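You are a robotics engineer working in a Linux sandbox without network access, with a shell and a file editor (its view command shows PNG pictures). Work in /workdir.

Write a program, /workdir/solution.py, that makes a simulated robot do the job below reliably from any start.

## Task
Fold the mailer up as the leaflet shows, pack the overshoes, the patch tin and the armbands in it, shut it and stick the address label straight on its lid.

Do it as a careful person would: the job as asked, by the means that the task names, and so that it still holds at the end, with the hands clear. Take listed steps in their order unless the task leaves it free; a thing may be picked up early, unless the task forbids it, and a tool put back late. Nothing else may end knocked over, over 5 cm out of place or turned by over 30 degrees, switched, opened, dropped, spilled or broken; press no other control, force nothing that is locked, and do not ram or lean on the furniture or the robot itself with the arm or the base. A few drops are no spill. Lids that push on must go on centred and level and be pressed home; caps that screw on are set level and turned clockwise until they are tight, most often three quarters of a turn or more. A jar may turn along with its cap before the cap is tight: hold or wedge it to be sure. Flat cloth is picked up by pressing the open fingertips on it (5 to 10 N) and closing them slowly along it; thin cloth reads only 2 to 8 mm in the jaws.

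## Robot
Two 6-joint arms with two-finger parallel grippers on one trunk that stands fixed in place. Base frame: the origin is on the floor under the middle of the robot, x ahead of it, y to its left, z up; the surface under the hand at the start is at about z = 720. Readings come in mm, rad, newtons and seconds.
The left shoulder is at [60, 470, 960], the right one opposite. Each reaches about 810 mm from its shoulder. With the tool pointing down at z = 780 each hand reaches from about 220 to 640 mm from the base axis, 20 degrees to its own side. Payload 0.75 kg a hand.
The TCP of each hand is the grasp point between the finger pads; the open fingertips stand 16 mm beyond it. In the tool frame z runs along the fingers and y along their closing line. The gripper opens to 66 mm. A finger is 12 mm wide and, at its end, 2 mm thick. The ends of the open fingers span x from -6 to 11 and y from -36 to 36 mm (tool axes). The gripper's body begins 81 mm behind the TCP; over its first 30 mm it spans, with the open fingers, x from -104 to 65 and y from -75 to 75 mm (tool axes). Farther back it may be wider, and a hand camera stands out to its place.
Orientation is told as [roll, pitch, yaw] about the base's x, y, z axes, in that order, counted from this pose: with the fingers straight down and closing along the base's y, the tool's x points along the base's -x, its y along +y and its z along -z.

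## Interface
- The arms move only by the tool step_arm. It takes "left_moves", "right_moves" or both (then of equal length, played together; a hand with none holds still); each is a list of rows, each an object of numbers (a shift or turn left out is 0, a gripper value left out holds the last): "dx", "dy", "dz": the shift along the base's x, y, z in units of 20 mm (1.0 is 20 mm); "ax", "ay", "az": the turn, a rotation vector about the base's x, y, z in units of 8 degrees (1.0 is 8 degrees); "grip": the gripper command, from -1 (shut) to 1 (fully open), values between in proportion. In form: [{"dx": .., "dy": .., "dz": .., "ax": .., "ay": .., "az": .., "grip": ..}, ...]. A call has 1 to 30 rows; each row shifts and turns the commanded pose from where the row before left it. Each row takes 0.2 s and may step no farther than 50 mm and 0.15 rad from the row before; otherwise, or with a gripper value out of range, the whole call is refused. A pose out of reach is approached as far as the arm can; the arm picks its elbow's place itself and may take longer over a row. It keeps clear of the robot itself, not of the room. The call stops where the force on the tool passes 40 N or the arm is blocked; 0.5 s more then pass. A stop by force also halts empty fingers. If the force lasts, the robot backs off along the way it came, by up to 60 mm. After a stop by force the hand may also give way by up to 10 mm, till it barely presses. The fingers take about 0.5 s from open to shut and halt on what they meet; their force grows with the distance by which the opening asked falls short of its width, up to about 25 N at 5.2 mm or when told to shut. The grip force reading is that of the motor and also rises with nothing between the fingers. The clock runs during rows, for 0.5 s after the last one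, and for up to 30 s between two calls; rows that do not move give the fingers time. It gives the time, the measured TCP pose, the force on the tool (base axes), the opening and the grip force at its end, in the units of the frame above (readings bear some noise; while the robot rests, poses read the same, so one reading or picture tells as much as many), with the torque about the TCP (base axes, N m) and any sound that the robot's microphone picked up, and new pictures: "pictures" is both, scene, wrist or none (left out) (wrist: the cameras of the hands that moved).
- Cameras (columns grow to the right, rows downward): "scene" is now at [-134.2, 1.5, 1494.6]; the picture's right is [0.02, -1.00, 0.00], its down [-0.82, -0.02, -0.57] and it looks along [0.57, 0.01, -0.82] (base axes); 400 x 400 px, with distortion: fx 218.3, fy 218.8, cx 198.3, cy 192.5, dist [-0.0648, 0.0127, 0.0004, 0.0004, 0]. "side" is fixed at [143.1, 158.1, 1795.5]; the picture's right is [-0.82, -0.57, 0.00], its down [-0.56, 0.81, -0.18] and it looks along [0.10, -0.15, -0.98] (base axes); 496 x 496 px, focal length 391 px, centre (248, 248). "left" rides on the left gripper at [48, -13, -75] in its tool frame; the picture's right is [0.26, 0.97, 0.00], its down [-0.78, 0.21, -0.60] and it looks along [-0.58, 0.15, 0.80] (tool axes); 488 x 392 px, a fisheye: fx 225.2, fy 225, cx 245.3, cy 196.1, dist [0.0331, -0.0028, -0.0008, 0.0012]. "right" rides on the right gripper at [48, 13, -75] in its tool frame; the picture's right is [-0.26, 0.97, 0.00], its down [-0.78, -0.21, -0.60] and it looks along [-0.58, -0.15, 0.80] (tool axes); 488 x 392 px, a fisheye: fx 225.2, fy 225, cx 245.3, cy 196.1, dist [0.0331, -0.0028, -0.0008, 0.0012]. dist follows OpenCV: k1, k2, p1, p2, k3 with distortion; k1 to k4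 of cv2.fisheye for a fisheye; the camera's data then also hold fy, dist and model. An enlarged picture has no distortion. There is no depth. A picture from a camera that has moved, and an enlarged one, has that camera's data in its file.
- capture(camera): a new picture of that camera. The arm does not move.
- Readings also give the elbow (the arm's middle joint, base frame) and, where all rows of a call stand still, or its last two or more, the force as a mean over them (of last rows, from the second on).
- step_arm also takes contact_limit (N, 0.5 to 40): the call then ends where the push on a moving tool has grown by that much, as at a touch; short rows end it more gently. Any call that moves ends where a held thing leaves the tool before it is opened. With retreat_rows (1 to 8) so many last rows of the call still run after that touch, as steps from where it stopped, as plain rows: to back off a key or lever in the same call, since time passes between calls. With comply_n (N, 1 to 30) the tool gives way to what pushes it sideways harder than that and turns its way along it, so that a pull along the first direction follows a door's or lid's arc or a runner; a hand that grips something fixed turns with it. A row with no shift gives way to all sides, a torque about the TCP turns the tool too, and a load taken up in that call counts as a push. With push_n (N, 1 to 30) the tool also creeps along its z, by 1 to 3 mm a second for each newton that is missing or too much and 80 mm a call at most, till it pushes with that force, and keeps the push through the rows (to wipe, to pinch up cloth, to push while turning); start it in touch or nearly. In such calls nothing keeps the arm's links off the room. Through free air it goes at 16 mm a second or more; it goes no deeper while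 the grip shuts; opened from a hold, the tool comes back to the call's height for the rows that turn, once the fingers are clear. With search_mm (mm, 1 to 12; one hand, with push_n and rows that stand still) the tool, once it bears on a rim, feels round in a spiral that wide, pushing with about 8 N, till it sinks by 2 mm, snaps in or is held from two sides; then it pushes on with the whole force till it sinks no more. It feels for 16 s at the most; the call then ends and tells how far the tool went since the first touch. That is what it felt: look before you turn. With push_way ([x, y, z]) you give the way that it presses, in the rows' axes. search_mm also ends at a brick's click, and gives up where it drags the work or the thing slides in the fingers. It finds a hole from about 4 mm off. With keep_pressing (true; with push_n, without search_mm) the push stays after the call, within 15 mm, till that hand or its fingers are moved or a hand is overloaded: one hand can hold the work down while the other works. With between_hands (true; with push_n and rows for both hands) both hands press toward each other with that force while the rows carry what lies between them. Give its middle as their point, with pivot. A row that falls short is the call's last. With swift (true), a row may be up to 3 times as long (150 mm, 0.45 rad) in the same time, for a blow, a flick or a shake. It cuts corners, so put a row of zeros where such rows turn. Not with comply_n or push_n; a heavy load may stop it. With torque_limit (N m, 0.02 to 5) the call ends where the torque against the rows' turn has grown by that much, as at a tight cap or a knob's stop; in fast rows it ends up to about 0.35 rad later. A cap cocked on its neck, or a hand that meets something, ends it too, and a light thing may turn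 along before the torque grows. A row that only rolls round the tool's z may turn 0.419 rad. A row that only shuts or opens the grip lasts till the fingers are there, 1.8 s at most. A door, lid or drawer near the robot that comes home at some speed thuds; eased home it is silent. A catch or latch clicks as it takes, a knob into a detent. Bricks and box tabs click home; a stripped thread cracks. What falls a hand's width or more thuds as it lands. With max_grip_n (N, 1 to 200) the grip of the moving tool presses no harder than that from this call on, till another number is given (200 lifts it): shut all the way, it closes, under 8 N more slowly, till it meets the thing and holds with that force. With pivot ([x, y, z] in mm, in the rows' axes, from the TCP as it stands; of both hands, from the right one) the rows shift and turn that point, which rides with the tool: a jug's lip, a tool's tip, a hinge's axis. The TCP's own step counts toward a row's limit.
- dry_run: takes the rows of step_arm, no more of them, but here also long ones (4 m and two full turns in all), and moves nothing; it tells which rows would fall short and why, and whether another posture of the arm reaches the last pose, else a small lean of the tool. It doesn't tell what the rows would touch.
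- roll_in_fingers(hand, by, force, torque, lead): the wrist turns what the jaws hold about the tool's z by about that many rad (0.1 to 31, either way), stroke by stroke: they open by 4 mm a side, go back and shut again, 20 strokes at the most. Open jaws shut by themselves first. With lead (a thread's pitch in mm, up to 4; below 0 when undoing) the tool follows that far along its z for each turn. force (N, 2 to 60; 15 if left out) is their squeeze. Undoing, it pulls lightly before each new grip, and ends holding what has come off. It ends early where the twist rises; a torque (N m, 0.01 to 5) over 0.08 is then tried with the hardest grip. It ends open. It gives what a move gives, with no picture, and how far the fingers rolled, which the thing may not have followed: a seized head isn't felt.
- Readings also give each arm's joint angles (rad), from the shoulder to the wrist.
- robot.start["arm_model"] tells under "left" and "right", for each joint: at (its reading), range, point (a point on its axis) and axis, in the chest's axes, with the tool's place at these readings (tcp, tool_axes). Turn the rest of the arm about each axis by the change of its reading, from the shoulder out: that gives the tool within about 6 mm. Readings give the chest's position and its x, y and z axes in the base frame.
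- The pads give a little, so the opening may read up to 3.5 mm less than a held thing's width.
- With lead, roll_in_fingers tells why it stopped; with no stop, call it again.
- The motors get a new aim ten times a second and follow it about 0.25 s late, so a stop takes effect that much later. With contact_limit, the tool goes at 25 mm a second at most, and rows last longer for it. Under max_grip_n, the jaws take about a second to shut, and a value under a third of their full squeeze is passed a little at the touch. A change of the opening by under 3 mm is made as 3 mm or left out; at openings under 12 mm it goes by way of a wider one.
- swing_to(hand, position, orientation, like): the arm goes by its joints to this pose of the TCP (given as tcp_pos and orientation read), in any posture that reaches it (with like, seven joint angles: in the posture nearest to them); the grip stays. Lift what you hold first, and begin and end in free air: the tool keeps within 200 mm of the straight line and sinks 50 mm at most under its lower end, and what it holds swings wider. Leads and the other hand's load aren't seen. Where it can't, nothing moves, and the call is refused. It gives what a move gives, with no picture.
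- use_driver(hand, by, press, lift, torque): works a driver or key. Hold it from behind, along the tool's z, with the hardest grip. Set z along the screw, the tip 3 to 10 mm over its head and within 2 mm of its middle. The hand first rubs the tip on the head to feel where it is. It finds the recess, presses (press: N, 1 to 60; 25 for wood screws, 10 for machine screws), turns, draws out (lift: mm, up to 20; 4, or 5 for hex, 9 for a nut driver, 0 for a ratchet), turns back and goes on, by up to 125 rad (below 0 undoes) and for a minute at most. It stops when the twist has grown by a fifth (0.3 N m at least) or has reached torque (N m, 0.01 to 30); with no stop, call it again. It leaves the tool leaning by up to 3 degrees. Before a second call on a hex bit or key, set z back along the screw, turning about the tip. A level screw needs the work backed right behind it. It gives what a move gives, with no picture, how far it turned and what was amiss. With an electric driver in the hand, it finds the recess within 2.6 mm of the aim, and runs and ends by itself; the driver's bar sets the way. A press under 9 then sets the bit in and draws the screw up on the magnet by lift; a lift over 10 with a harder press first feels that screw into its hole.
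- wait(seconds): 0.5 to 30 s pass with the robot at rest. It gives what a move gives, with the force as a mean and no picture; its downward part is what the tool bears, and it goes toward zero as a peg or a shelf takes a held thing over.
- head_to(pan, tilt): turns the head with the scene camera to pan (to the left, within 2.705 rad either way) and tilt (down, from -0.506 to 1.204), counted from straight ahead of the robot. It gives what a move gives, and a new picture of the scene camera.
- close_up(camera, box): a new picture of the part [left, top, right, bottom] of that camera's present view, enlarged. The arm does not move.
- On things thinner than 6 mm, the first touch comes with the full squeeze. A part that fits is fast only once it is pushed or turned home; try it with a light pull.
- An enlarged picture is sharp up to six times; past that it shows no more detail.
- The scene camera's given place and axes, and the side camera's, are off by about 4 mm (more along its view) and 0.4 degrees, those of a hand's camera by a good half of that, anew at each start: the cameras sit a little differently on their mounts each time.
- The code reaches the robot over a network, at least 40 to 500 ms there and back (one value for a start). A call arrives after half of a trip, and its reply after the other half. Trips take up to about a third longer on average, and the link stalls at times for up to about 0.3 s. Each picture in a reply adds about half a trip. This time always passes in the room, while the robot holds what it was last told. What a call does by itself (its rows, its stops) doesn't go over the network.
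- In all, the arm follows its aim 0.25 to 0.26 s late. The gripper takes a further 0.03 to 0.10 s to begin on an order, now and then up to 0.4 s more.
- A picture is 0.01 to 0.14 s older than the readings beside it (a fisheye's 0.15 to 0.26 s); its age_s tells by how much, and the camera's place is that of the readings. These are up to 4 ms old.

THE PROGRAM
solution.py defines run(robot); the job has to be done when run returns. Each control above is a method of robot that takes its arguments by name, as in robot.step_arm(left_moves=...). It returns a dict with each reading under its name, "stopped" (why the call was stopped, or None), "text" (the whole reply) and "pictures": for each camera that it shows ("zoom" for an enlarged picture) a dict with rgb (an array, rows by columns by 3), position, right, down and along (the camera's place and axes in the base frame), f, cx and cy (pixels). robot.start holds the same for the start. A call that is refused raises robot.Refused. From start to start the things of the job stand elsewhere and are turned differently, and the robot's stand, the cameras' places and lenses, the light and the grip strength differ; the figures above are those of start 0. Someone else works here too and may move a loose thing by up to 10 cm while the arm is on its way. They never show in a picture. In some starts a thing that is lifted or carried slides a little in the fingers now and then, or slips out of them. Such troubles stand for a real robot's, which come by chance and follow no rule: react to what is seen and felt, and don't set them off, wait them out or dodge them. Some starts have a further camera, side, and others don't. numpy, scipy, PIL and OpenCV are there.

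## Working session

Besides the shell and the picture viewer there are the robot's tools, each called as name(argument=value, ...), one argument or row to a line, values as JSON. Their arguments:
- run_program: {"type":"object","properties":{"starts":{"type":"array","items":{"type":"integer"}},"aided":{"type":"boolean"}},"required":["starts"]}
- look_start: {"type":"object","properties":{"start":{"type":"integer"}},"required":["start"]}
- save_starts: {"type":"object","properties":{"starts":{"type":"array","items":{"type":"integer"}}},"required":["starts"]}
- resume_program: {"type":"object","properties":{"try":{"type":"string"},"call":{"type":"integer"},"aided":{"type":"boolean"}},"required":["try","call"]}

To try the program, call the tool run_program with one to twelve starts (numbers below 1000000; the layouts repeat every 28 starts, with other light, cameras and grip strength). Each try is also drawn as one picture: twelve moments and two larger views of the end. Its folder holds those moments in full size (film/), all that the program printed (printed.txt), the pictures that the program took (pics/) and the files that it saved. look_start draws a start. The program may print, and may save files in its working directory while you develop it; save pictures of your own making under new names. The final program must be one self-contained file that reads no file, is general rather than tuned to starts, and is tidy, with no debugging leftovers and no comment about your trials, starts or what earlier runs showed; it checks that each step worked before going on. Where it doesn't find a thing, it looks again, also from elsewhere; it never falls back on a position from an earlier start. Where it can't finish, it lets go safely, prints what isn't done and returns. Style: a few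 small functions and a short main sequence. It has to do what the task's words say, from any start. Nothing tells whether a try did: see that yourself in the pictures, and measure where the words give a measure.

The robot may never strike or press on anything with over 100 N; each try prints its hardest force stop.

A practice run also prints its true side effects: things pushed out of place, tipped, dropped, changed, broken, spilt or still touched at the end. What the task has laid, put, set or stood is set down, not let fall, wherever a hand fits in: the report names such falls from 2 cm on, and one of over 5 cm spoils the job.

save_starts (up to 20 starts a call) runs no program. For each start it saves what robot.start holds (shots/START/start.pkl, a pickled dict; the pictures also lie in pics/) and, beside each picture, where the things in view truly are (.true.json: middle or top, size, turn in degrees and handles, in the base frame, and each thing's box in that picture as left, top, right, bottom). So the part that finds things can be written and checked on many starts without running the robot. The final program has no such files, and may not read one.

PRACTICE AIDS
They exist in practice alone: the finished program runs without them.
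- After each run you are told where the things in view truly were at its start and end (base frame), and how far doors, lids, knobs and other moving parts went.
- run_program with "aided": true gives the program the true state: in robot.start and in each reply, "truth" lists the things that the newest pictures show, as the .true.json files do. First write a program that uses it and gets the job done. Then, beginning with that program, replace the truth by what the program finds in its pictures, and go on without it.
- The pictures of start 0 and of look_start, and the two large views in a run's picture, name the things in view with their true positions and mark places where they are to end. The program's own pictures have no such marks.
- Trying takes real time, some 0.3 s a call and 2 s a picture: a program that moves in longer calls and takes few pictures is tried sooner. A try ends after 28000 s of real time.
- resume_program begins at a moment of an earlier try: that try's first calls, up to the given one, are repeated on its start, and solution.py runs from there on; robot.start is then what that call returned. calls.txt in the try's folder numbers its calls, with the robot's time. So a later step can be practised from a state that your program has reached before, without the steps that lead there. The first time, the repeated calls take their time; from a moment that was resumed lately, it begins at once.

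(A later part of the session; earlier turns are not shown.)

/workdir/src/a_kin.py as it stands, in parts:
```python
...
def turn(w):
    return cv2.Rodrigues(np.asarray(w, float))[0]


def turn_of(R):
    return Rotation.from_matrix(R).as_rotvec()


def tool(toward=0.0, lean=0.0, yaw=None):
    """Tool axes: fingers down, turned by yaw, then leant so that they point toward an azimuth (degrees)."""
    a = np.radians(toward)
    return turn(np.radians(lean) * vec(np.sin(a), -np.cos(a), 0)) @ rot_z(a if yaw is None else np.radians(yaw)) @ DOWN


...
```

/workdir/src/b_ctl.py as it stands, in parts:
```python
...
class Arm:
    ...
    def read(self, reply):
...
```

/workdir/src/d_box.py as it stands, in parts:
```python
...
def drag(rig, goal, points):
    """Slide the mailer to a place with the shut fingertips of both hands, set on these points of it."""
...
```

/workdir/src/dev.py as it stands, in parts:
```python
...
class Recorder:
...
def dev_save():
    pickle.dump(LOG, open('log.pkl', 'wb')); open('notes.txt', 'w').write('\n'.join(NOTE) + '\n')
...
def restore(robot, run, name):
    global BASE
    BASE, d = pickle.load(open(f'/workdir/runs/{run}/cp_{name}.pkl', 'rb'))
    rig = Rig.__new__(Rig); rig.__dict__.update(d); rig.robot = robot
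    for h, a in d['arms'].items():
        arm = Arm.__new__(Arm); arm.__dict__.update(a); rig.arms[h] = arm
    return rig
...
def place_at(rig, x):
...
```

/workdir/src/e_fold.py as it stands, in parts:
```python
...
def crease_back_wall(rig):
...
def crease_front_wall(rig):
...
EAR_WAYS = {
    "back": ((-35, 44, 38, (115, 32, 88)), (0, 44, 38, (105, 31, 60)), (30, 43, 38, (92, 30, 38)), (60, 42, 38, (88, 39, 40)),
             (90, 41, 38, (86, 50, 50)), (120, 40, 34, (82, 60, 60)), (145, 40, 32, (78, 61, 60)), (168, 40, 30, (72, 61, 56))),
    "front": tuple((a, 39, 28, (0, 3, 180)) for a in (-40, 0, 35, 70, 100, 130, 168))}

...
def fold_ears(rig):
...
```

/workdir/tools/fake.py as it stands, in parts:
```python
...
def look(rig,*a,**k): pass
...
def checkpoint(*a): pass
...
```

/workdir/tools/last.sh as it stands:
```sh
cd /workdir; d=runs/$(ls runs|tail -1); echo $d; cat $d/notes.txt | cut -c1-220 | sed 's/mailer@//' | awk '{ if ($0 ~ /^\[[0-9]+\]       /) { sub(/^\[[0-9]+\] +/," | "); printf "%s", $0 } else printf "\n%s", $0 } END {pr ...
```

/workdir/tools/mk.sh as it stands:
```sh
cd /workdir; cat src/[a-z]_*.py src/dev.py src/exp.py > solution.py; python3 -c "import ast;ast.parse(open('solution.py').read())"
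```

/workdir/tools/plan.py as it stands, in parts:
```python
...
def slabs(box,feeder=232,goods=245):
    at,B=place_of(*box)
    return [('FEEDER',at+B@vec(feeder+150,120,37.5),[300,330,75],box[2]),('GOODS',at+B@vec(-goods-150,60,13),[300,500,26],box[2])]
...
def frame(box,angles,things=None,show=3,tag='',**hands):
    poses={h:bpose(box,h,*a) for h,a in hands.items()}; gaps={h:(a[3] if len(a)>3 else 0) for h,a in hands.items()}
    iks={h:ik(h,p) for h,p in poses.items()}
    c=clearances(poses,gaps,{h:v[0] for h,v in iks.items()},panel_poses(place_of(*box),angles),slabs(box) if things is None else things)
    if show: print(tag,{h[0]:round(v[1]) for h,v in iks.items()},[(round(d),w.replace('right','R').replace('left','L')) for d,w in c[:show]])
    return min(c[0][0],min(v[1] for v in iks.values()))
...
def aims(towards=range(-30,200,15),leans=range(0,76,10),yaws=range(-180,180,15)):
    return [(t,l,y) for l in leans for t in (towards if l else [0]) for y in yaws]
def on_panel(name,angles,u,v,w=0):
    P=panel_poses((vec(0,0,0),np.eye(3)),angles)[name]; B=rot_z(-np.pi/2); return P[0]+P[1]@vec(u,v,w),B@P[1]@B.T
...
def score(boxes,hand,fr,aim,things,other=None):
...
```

```bash
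cd /workdir; cat >> tools/plan.py <<'E'
def opt_path(boxes,hand,mk,way,things=slabs,other=None,cap=14,iters=500,free=None,seed=0):
    """way: list of (params..., aim); mk(*params) -> frame. Random local search on the aims."""
    rng=np.random.default_rng(seed); P=np.array([w[:-1] for w in way],float); A=np.array([w[-1] for w in way],float); n=len(way)
    def seg(A,k):
        worst=(99,''); tot=0
        R0,R1=tool(*A[k]),tool(*A[k+1])
        for t in ((0,.33,.67,1) if k==n-2 else (0,.33,.67)):
            R=turn(t*turn_of(R1@R0.T))@R0; o=other(*(P[k]+t*(P[k+1]-P[k]))) if callable(other) else other
            sc=score(boxes,hand,mk(*(P[k]+t*(P[k+1]-P[k]))),R,things,o); worst=min(worst,sc); tot+=max(0,cap-sc[0])**2
        return tot+np.degrees(np.linalg.norm(turn_of(R1@R0.T)))**2*0.02,worst
    S=[seg(A,k) for k in range(n-1)]
    for it in range(iters):
        k=rng.integers(n); m=min(n,k+rng.integers(1,3)); B=A.copy(); B[k:m]+=np.round(rng.normal(size=3)*[9,4,12]*rng.choice([.4,1,1.6]))
        if free and not all(free(j,B[j]) for j in range(k,m)): continue
        ks=range(max(0,k-1),min(n-1,m)); new={j:seg(B,j) for j in ks}
        if sum(v[0] for v in new.values())<sum(S[j][0] for j in ks):
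            A=B
            for j in ks: S[j]=new[j]
    print(', '.join(str(tuple(w[:-1])+(tuple(int(x) for x in a),)) for w,a in zip(way,A)))
    print([(round(float(s[1][0])),s[1][1].replace('right ','').replace('left ','L')) for s in S])
E
cat > /tmp/p1.py <<'E'
exec(open('/workdir/tools/plan.py').read())
def ear(e,r,z,b=88,name='back'):
    a={'back':b,'front':88,'right '+name+' ear':e}
    return a,on_panel('right '+name+' ear',a,90+r,(54+z)*(1 if name=='back' else -1),-6)[0],0,0
boxes=[(378,-80,-90),(378,90,-90)]
W=((-35, 44, 38, (115, 32, 88)), (0, 44, 38, (105, 31, 60)), (30, 43, 38, (92, 30, 38)), (60, 42, 38, (88, 39, 40)),
             (90, 41, 38, (86, 50, 50)), (120, 40, 34, (82, 60, 60)), (145, 40, 32, (78, 61, 60)), (168, 40, 30, (72, 61, 56)))
if sys.argv[1]=='b': W=[(e,r,z,a) for (e,r,z,_),a in zip(W,((90,35,20),(90,33,20),(88,32,15),(85,38,10),(85,46,5),(82,54,0),(80,58,0),(77,58,0)))]
opt_path(boxes,'right',ear,W,things=lambda b:slabs(b,feeder=238),iters=700)
E
time (python3 /tmp/p1.py a > /tmp/a.txt & python3 /tmp/p1.py b > /tmp/b.txt; wait); cat /tmp/a.txt /tmp/b.txt
```

```text
(-35, 44, 38, (117, 35, 86)), (0, 44, 38, (108, 27, 76)), (30, 43, 38, (95, 31, 59)), (60, 42, 38, (71, 37, 64)), (90, 41, 38, (78, 47, 69)), (120, 40, 34, (79, 57, 69)), (145, 40, 32, (75, 59, 71)), (168, 40, 30, (60, 61, 51))
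[(13, 'fish-FEEDER'), (9, 'fish-FEEDER'), (10, 'd405-wing'), (13, 'fish-FEEDER'), (14, 'stalk-FEEDER'), (13, 'rail-wing'), (6, 'fish-front ear')]
(-35, 44, 38, (117, 34, 84)), (0, 44, 38, (57, 29, 35)), (30, 43, 38, (70, 25, 12)), (60, 42, 38, (77, 29, -8)), (90, 41, 38, (70, 35, -16)), (120, 40, 34, (78, 51, -18)), (145, 40, 32, (81, 54, -6)), (168, 40, 30, (77, 60, 1))
[(9, 'rail-wing'), (12, 'd405-wing'), (14, 'rail-wing'), (13, 'rail-wing'), (11, 'rail-FEEDER'), (11, 'd405-wing'), (9, 'rail-inner')]
real	0m38.091s
user	1m13.988s
sys	0m0.131s
```

```bash
cd /workdir; python3 - <<'E'
s=open('src/e_fold.py').read()
a=s.index('    "back": ((-35, 44'); b=s.index('    "front": tuple')
s=s[:a]+'''    "back": ((-35, 44, 38, (117, 35, 86)), (0, 44, 38, (108, 27, 76)), (30, 43, 38, (95, 31, 59)), (60, 42, 38, (79, 37, 64)),
             (90, 41, 38, (80, 47, 69)), (120, 40, 34, (80, 57, 69)), (145, 40, 32, (76, 59, 71)), (168, 40, 30, (72, 60, 64))),
'''+s[b:]
open('src/e_fold.py','w').write(s)
E
python3 tools/fake.py "rig.angles={'back':38}; drag(rig,place_at(rig,380),{'left':(-125,-28),'right':(125,-28)}); crease_back_wall(rig); crease_front_wall(rig); fold_ears(rig)" 0 3 9 12 20 27
cat > src/exp.py <<'E'
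def run(robot):
    robot=Recorder(robot); rig=restore(robot,'028_start9','raised')
    try:
        drag(rig,place_at(rig,380),{'left':(-125,-28),'right':(125,-28)}); look(rig); checkpoint(rig,'dragged')
        crease_back_wall(rig); look(rig); checkpoint(rig,'back')
        crease_front_wall(rig); look(rig); checkpoint(rig,'front')
        fold_ears(rig); look(rig); checkpoint(rig,'ears')
    except Exception: traceback.print_exc()
    finally: dev_save()
E
sh tools/mk.sh
```

```text
drag:693 swing R finger-deck 4@0x1
press:663<drag:694 R finger-deck -14@0x2; R fish-deck -13@0x1; R rail-deck -11@0x3; L rail-deck -11@12x2; L finger-deck -5@12x1; L fish-deck 2@12x1
press:664<drag:694 R finger-deck -16@0x2; R rail-deck -16@0x3; R fish-deck -14@0x1; R d405-deck -13@0x1; R stalk-deck -11@0x1; L rail-deck -16@12x2; L finger-deck -7@12x1; L fish-deck 0@12x1
drag:697 R finger-deck -10@0x1; R rail-deck -10@0x3; R fish-deck -8@0x1; R rail-R wing 0@0x3; R fish-R wing 0@0x1; R fish-lid 0@0x1; L rail-deck -10@12x2; L finger-deck 1@12x1; L rail-L wing 0@12x1
drag:703 R fish-R wing 0@0x1; R rail-R wing 1@0x3; R fish-lid 3@0x1; L rail-L wing 0@12x1
press:664<hold:682 R leant -6@0x1; R fish-label feeder 5@12x1
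fold_ear:828<fold_ears:844 L d405-L wing 0@0x6; L rail-L wing 6@0x6; R d405-R wing 0@0x6; R rail-R wing 6@0x6
fold_ear:831<fold_ears:844 L d405-L wing 6@0x6; R d405-R wing 6@0x6
crease_back_wall:783 L leant -7@20x2
press:663<hold:682 R fish-R wing 6@3x5
leave:673<crease_back_wall:788 R fish-label feeder 6@12x1
leave:673<fold_ears:840 R fish-label feeder 6@12x1
time 232
```

resume_program(
  try="028_start9",
  call=84,
  aided=true,
)

```text
start 9: the program ran to its end; ended at 259 s after 48 calls; force stops 0; side effects: mailer is still touched; picture: runs/029_start9/film.png
truly, at the start (base frame, mm): mailer middle [333.0, 29.0, 721.0], turned -91.0 degrees; overshoes middle [394.0, 490.0, 737.0], turned 93.0 degrees; mailer inside top [337.0, 29.0, 723.0], turned -91.0 degrees; patch tin middle [415.0, 392.0, 737.0], turned 9.0 degrees; armbands middle [418.0, 314.0, 737.0], turned 14.0 degrees; address label middle [368.0, -263.0, 795.0], turned -118.0 degrees; mailer front wall middle [247.0, 30.0, 721.0], turned to 0.0 degrees (shut 90.0, open 0.0); mailer right front ear middle [247.0, -83.0, 721.0], turned to -0.0 degrees (shut 90.0, open 0.0); small order board middle [408.0, 406.0, 724.0], turned 9.0 degrees; mailer right outer wall middle [331.0, -96.0, 721.0], turned to -0.0 degrees (shut 90.0, open 0.0); mailer back wall middle [418.0, 29.0, 721.0], turned to -0.0 degrees (shut 90.0, open 0.0); mailer left front ear middle [250.0, 144.0, 721.0], turned to -0.0 degrees (shut 90.0, open 0.0); mailer left outer wall middle [334.0, 154.0, 721.0], turned to -0.0 degrees (shut 90.0, open 0.0); mailer right wall top middle [331.0, -130.0, 721.0], turned to 0.0 degrees (shut 90.0, open 0.0); mailer right back ear middle [416.0, -85.0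, 721.0], turned to 0.0 degrees (shut 90.0, open 0.0); mailer left wall top middle [334.0, 189.0, 721.0], turned to 0.0 degrees (shut 90.0, open 0.0)
truly, at the end (base frame, mm): mailer middle [367.0, 34.0, 721.0], turned -85.0 degrees; overshoes middle [394.0, 490.0, 737.0], turned 93.0 degrees; mailer inside top [371.0, 35.0, 723.0], turned -85.0 degrees; patch tin middle [415.0, 392.0, 737.0], turned 9.0 degrees; armbands middle [418.0, 314.0, 737.0], turned 14.0 degrees; address label middle [368.0, -263.0, 795.0], turned -118.0 degrees; mailer right outer wall middle [377.0, -90.0, 721.0], turned to 0.0 degrees (shut 90.0, open 0.0); mailer front wall middle [282.0, 27.0, 722.0], turned to 0.9 degrees (shut 90.0, open 0.0); mailer left front ear middle [273.0, 140.0, 722.0], turned to 0.8 degrees (shut 90.0, open 0.0); mailer right front ear middle [293.0, -86.0, 722.0], turned to 1.3 degrees (shut 90.0, open 0.0); mailer right back ear middle [436.0, -74.0, 751.0], turned to -0.9 degrees (shut 90.0, open 0.0); mailer right wall top middle [380.0, -125.0, 722.0], turned to 1.1 degrees (shut 90.0, open 0.0); mailer back wall middle [426.0, 39.0, 753.0], turned to 79.9 degrees (shut 90.0, open 0.0); mailer right inner wall middle [383.0, -159.0, 723.0], turned to 1.1 degrees (shut 90.0, open 0.0); mailer left outer wall middle [356.0, 159.0, 722.0], turned to 0.1 degrees (shut 90.0, open 0.0); mailer right lid wing middle [449.0, -64.0, 835.0], turned to 0.1 degrees (shut 90.0, open 0.0)
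truly, parts that move: mailer front wall turns from 90 (shut) to 0 (open) degrees: 0 at the start, 0 to 0.9 on the way, 0.9 at the end; mailer right front ear turns from 90 (shut) to 0 (open) degrees: -0 at the start, -0 to 1.4 on the way, 1.3 at the end; mailer right outer wall turns from 90 (shut) to 0 (open) degrees: -0 at the start, -0.1 to 0.7 on the way, 0 at the end; mailer back wall turns from 90 (shut) to 0 (open) degrees: -0 at the start, -0 to 142.3 on the way, 79.9 at the end; mailer left front ear turns from 90 (shut) to 0 (open) degrees: -0 at the start, -0 to 0.8 on the way, 0.8 at the end; mailer left outer wall turns from 90 (shut) to 0 (open) degrees: -0 at the start, -0.1 to 0.3 on the way, 0.1 at the end; mailer right wall top turns from 90 (shut) to 0 (open) degrees: 0 at the start, 0 to 1.4 on the way, 1.1 at the end; mailer right back ear turns from 90 (shut) to 0 (open) degrees: 0 at the start, -12.7 to 0.1 on the way, -0.9 at the end
cp dragged 94
cp back 124
Traceback (most recent call last):
  File "solution.py", line 1024, in run
    crease_front_wall(rig); look(rig); checkpoint(rig,'front')
    ~~~~~~~~~~~~~~~~~^^^^^
  File "solution.py", line 799, in crease_front_wall
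    pry(rig, "left", lambda d, z: (42, -54 - d, z), 62.7, (0, 10, -90), -1)
    ~~~^^^^^^^^^^^^^^^^^^^^^^^^^^^^^^^^^^^^^^^^^^^^^^^^^^^^^^^^^^^^^^^^^^^^
  File "solution.py", line 716, in pry
    rig.move(**{hand: [at(radius + 8, 30), at(radius + 8, 7)]})
    ~~~~~~~~^^^^^^^^^^^^^^^^^^^^^^^^^^^^^^^^^^^^^^^^^^^^^^^^^^^
  File "solution.py", line 247, in move
    reply = self.play(paths, jaws)
  File "solution.py", line 987, in _checked
    return _play(self, paths, jaws, **args)
  File "solution.py", line 224, in play
    raise Trouble("the arm was stopped: " + str(reply["stopped"] or "out of reach"))
<run_path>.Trouble: the arm was stopped: out of reach
```

```bash
cd /workdir; sh tools/last.sh
```

```text
runs/029_start9

[90] lag {'right': array([ 4.8, -3.4,  0. ]), 'left': array([ 1.2,  3. , -0. ])}
[91] lag {'right': array([ 1.7, -3.4,  0. ]), 'left': array([ 0.4,  2.9, -0. ])}
[94] look Rwato=1 Lwato=1 [379.0, 28.0, 722.0],-90.0,0
[94] CHECKPOINT dragged
[103] look frwa=1 Lliwi=2 bawa=36 Rwato=1 [379.0, 29.0, 721.0],-90.0,0
[106] pass1 frwa=1 Lliwi=4 li=3 tufl=-1 bawa=62 [381.0, 27.0, 721.0],-92.0,0
[114] 22 [36.3  9.9 32.8] [ 0.1  4.7 12.8] 0.0 | Rwato=1 bawa=140 Rbaea=-8 Lbaea=-8 li=-8 Lliwi=4 [373.0, 24.0, 721.0],-88.0,0
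[117] 25 [39.3 19.7 30.4] [ 9.6 -3.8 14.3] 0.0 | Rwato=1 bawa=142 Rbaea=-13 Lbaea=-13 li=-11 Lliwi=5 [373.0, 24.0, 721.0],-88.0,0
[118]   CLEAR set_crease:770<crease_back_wall:786 {'L fish-L wing': 4}
[124] look Lliwi=2 Rinwa=1 Rwato=1 Lbaea=-1 [363.0, 29.0, 722.0],-85.0,0
[124] CHECKPOINT back
[128]   CLEAR press:663<hold:682 {'R rail-R wing': 0, 'R d405-flap': 1, 'R mount-R wing': 1, 'R d405-lid': 4}
[129]   CLEAR press:664<hold:682 {'R mount-R wing': 0, 'R rail-R wing': 0, 'R rail-lid': 0}
[131] look Rfrea=1 Rbaea=-1 frwa=1 Rwato=1 bawa=80 Rinwa=1 Lfrea=1 [366.0, 34.0, 721.0],-85.0,0
[131]   CLEAR pry:716<crease_front_wall:799 {'L rail-deck': -7, 'L finger-deck': 4}
[132]   TEXT ["left hand out of reach, approached as far as the arm can: row 6 (row 6: the arm would meet the robot's body; short by 11.0 mm and 0.0 rad)"] None
```

```bash
cd /workdir && ls && wc -l src/*.py tools/*
```

```text
pics
runs
shots
solution.py
src
start0
tools
   91 src/a_kin.py
  191 src/b_ctl.py
  285 src/c_vis.py
  152 src/d_box.py
  173 src/dev.py
  126 src/e_fold.py
    9 src/exp.py
   42 tools/fake.py
    1 tools/last.sh
   26 tools/layouts.py
   81 tools/lib0.py
    1 tools/mk.sh
   14 tools/mont.py
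  117 tools/plan.py
   31 tools/stiff.py
    6 tools/truth.py
   87 tools/vis0.py
 1433 total
```

```bash
cd /workdir && cat src/a_kin.py src/b_ctl.py
```

```text
import cv2
import numpy as np
from scipy.ndimage import map_coordinates
from scipy.optimize import least_squares
from scipy.spatial.transform import Rotation

# ---------------------------------------------------------------- kinematics

SIDE = {"right": 1, "left": -1}
DOWN = np.diag([-1.0, 1.0, -1.0])                       # tool axes with the fingers straight down
FLANGE = np.array([[0, 0, 1], [0, 1, 0], [-1, 0, 0.0]])  # tool axes in the last link's axes
TIP = np.array([3.8, 0.0, 16.0])                        # middle of the fingers' ends, from the TCP
HAND = 199.7                                            # wrist to TCP
LIMITS = np.array([[-3.0, -1.75, 0.7, -3.0, 0.2, -3.0], [3.0, 1.18, 3.05, 3.0, 2.14, 3.0]])
FRICTION = np.radians([0.18, 1.08, 0.56, 0.25, 0.25, 0.2])  # how far each joint trails its command
TABLE = 720.0


class Trouble(Exception):
    """A step could not be done."""


def vec(*a):
    return np.array(a, float)


def unit(v):
    return v / (np.linalg.norm(v, axis=-1, keepdims=True) + 1e-12)


def rot_x(a):
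    c, s = np.cos(a), np.sin(a)
    return np.array([[1, 0, 0], [0, c, -s], [0, s, c]])


def rot_y(a):
    c, s = np.cos(a), np.sin(a)
    return np.array([[c, 0, s], [0, 1, 0], [-s, 0, c]])


def rot_z(a):
    c, s = np.cos(a), np.sin(a)
    return np.array([[c, -s, 0], [s, c, 0], [0, 0, 1]])


def turn(w):
    return cv2.Rodrigues(np.asarray(w, float))[0]


def turn_of(R):
    return Rotation.from_matrix(R).as_rotvec()


def tool(toward=0.0, lean=0.0, yaw=None):
    """Tool axes: fingers down, turned by yaw, then leant so that they point toward an azimuth (degrees)."""
    a = np.radians(toward)
    return turn(np.radians(lean) * vec(np.sin(a), -np.cos(a), 0)) @ rot_z(a if yaw is None else np.radians(yaw)) @ DOWN


def chain(hand, q):
    """TCP, tool axes, and the points and axes of the joints."""
    s = SIDE[hand]
    shoulder = vec(60, -470 * s, 960)
    waist = rot_z(s * q[0])
    elbow = shoulder + waist @ rot_y(q[1]) @ vec(60, 0, 300)
    fore = waist @ rot_y(q[1] + q[2] - np.pi / 2)
    wrist = elbow + 300 * fore[:, 0]
    rolled = fore @ rot_x(s * q[3])
    last = rolled @ rot_y(q[4]) @ rot_x(s * q[5])
    points = np.array([shoulder, shoulder, elbow, wrist, wrist, wrist])
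    axes = np.array([s * waist[:, 2], waist[:, 1], waist[:, 1], s * fore[:, 0], rolled[:, 1], s * last[:, 0]])
    return wrist + HAND * last[:, 0], last @ FLANGE, points, axes


def joints_for(hand, tcp, R, near=None):
    """Joint angles for a TCP pose, with the wrist as in 'near' or else bent forward; None if the arm is too short."""
    s = SIDE[hand]
    last = R @ FLANGE.T
    w = tcp - HAND * last[:, 0] - vec(60, -470 * s, 960)
    a, r, upper, bend = np.arctan2(w[1], w[0]), np.hypot(w[0], w[1]), np.hypot(60, 300), np.arctan2(60, 300)
    d = np.hypot(r, w[2])
    if d > upper + 299:
        return None
    q2 = np.pi / 2 - np.arctan2(w[2], r) - np.arccos((upper**2 + d * d - 300**2) / (2 * upper * d)) - bend
    q3 = np.pi - np.arccos((upper**2 + 300**2 - d * d) / (2 * upper * 300)) + bend
    M = (rot_z(a) @ rot_y(q2 + q3 - np.pi / 2)).T @ last
    both = [vec(s * a, q2, q3, s * np.arctan2(g * M[1, 0], -g * M[2, 0]), g * np.arccos(np.clip(M[0, 0], -1, 1)),
                s * np.arctan2(g * M[0, 1], g * M[0, 2])) for g in (1, -1)]
    return both[0] if near is None else min(both, key=lambda q: np.abs(q - near)[3:].sum())


# ---------------------------------------------------------------- moving the arms

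class Arm:
    """One arm: where its fingertips truly are, and what to command so that they get to a goal."""

    def __init__(self, hand, reply):
        self.hand = hand
        self.set_errors(np.zeros(18))
        self.opening = 66.0
        self.q = np.delete(reply[hand + "_joint angles"], 2)
        self.command = (reply[hand + "_tcp_pos"] + vec(0, 0, 4), DOWN)
        self.drift = np.zeros(6)        # what the joints' commands are off by, learned in free motion
        self.read(reply)
        self.aim = self.q
        self.goal = self.pose()

    def read(self, reply):
        tcp = np.array(reply[self.hand + "_tcp_pos"])
        R = Rotation.from_euler("xyz", reply[self.hand + "_orientation"]).as_matrix() @ DOWN
        told = np.delete(reply[self.hand + "_joint angles"], 2)
        fine = joints_for(self.hand, tcp, R, told)
        self.q = told if fine is None or np.abs(fine - told).max() > 0.02 else fine
        self.gap = reply[self.hand + "_opening"]
        self.force = np.array(reply[self.hand + "_force"])

    def set_errors(self, errors):
        """Joint offsets, shift and turn of the arm's foot, shift and turn of its camera (mm, degrees)."""
        self.offsets, self.mount = np.radians(errors[:6]), errors[12:]
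        self.foot_turn = turn(np.radians(errors[9:12]))
        foot = vec(60, -470 * SIDE[self.hand], 960)
        self.foot_shift = errors[6:9] + foot - self.foot_turn @ foot

    def pose(self, q=None):
        """True place of the fingertips and true tool axes."""
        tcp, R = chain(self.hand, (self.q if q is None else q) + self.offsets)[:2]
        return self.foot_turn @ (tcp + R @ TIP) + self.foot_shift, self.foot_turn @ R

    def solve(self, p, R, near=None):
        """Joint readings that put the fingertips here, leant a little where the joints ask for it; None if out of reach."""
        back = self.foot_turn.T
        q = joints_for(self.hand, back @ (p - R @ TIP - self.foot_shift), back @ R)
        if q is not None:
            q = q - self.offsets
            if np.all((q > LIMITS[0]) & (q < LIMITS[1])) and (near is None or np.abs(q - near).max() < 1.5):
                return q
        if near is None:
            out = unit((p - vec(60, -470 * SIDE[self.hand], 0)) * [1, 1, 0])
            near = q if q is not None else self.solve(p - 40 * out, R)

        def misfit(q):
            at, axes = self.pose(q)
            return np.r_[at - p, 10 * turn_of(axes @ R.T), 0.3 * (q - near)]

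        if near is not None:
            fit = least_squares(misfit, np.clip(near, LIMITS[0] + 1e-3, LIMITS[1] - 1e-3), bounds=LIMITS, x_scale=0.1, max_nfev=25)
            if np.linalg.norm(fit.fun[:3]) < 1 and np.linalg.norm(fit.fun[3:6]) < 5:
                return fit.x

    def joints(self, pose, near=None):
        q = self.solve(*pose, near)
        if q is None:
            raise Trouble(f"the {self.hand} hand cannot reach {pose[0].round()}")
        return q

    def slack(self):
        """By how much each joint's command leads the joint."""
        told = joints_for(self.hand, *self.command, self.q)
        return np.zeros(6) if told is None else told - self.q - self.drift

    def commands(self, path):
        """Command poses for a path of joint angles: each joint is led by its friction."""
        lead, before, out = np.clip(self.slack(), -FRICTION, FRICTION), self.q, []
        for q in path:
            lead = np.clip(lead + 12 * (q - before), -FRICTION, FRICTION)
            out.append(chain(self.hand, q + lead + self.drift)[:2])
            before = q
        self.lead, self.aim = lead, path[-1]
        return out

    def learn(self):
        """After a free motion: put what is left of the error down to the commands."""
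        slack = self.slack()
        sliding = np.abs(self.lead) > 0.99 * FRICTION
        extra = np.where(sliding, slack - self.lead, slack - np.clip(slack, -FRICTION, FRICTION))
        self.drift += 0.8 * np.clip(extra, -0.03, 0.03)


def between(a, b, t):
    return a[0] + t * (b[0] - a[0]), turn(t * turn_of(b[1] @ a[1].T)) @ a[1]


def apart(a, b):
    return np.linalg.norm(b[0] - a[0]), np.linalg.norm(turn_of(b[1] @ a[1].T))


class Rig:
    """The robot, moved by true fingertip poses."""

    def __init__(self, robot):
        self.robot = robot
        self.arms = {hand: Arm(hand, robot.start) for hand in SIDE}
        self.sounds = []

    def call(self, name, **args):
        reply = getattr(self.robot, name)(**args)
        if "left_tcp_pos" in reply:
            for arm in self.arms.values():
                arm.read(reply)
        return reply

    def play(self, paths, jaws={}, **args):
        """Send joint paths of equal length, one row for each point; jaws gives openings to reach on the way."""
        poses = {hand: self.arms[hand].commands(path) for hand, path in paths.items()}
        rows = {hand: [] for hand in paths}
        at = {hand: self.arms[hand].command for hand in paths}
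        count = len(next(iter(poses.values())))
        for k in range(count):
            for hand, mm in jaws.items():
                self.arms[hand].opening += (mm - self.arms[hand].opening) / (count - k)
            gaps = [apart(at[hand], poses[hand][k]) for hand in paths]
            parts = int(max(max(d / 48, a / 0.145) for d, a in gaps)) + 1
            for hand in paths:
                shift, spin = poses[hand][k][0] - at[hand][0], turn_of(poses[hand][k][1] @ at[hand][1].T)
                values = np.r_[shift / 20 / parts, np.degrees(spin) / 8 / parts, self.arms[hand].opening / 33 - 1]
                rows[hand] += [dict(zip(("dx", "dy", "dz", "ax", "ay", "az", "grip"), values.tolist()))] * parts
                at[hand] = poses[hand][k]
        for k in range(0, len(next(iter(rows.values()))), 30):
            reply = self.call("step_arm", **{hand + "_moves": r[k:k + 30] for hand, r in rows.items()}, **args)
            if reply["stopped"] or "out of reach" in reply["text"]:
                for hand in paths:
                    arm = self.arms[hand]
                    arm.command, arm.goal, arm.aim, arm.drift = chain(hand, arm.q)[:2], arm.pose(), arm.q, np.zeros(6)
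                raise Trouble("the arm was stopped: " + str(reply["stopped"] or "out of reach"))
        for hand in paths:
            self.arms[hand].command = at[hand]
        return reply

    def move(self, step=20.0, free=True, jaws={}, **ways):
        """Move hands along straight lines through fingertip poses; each hand gets equally many."""
        ways = {hand: [self.arms[hand].goal] + (w if isinstance(w, list) else [w]) for hand, w in ways.items()}
        paths = {hand: [] for hand in ways}
        for k in range(1, len(next(iter(ways.values())))):
            gaps = [apart(w[k - 1], w[k]) for w in ways.values()]
            n = int(max(max(d / step, a / min(0.13, step / 100)) for d, a in gaps)) + 1
            t = 0.0
            while t < 0.9999:
                now = {hand: (paths[hand] or [self.arms[hand].aim])[-1] for hand in ways}
                for part in (1 / n, 0.5 / n, 0.25 / n):
                    later = min(1.0, t + part)
                    then = {hand: self.arms[hand].joints(between(w[k - 1], w[k], later), now[hand]) for hand, w in ways.items()}
                    if max(np.abs(then[hand] - now[hand]).max() for hand in ways) < 0.2:
                        break
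                t = later
                for hand in ways:
                    paths[hand].append(then[hand])
        reply = self.play(paths, jaws)
        for hand, w in ways.items():
            self.arms[hand].goal = w[-1]
            if free is True or (free and hand in free):
                self.arms[hand].learn()
        return reply

    def swing(self, **goals):
        """Move hands through free air by their joints, with the wrist in its usual posture."""
        ends = {hand: self.arms[hand].joints(goal) for hand, goal in goals.items()}
        n = int(max(np.max(np.abs(q - self.arms[hand].q) / [0.07, 0.07, 0.08, 0.13, 0.13, 0.13])
                    for hand, q in ends.items())) + 1
        self.play({hand: list(np.linspace(self.arms[hand].q, q, n + 1)[1:]) for hand, q in ends.items()})
        for hand, goal in goals.items():
            self.arms[hand].goal = goal
            self.arms[hand].learn()

    def miss(self, hand):
        return self.arms[hand].pose()[0] - self.arms[hand].goal[0]

    def settle(self, *hands, within=1.0, tries=4):
        """Correct free hands until they are at their goals."""
        for _ in range(tries):
            off = [hand for hand in hands if np.linalg.norm(self.miss(hand)) > within]
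            if not off:
                return
            self.move(**{hand: self.arms[hand].goal for hand in off})

    def grip(self, force=200, **openings):
        """Set the jaws' opening in mm and their greatest force, with the arms at rest."""
        for hand, mm in openings.items():
            self.arms[hand].opening = float(np.clip(mm, 0, 66))
        return self.call("step_arm", **{hand + "_moves": [{"grip": self.arms[hand].opening / 33 - 1}] * 2
                                        for hand in openings}, max_grip_n=force)
```

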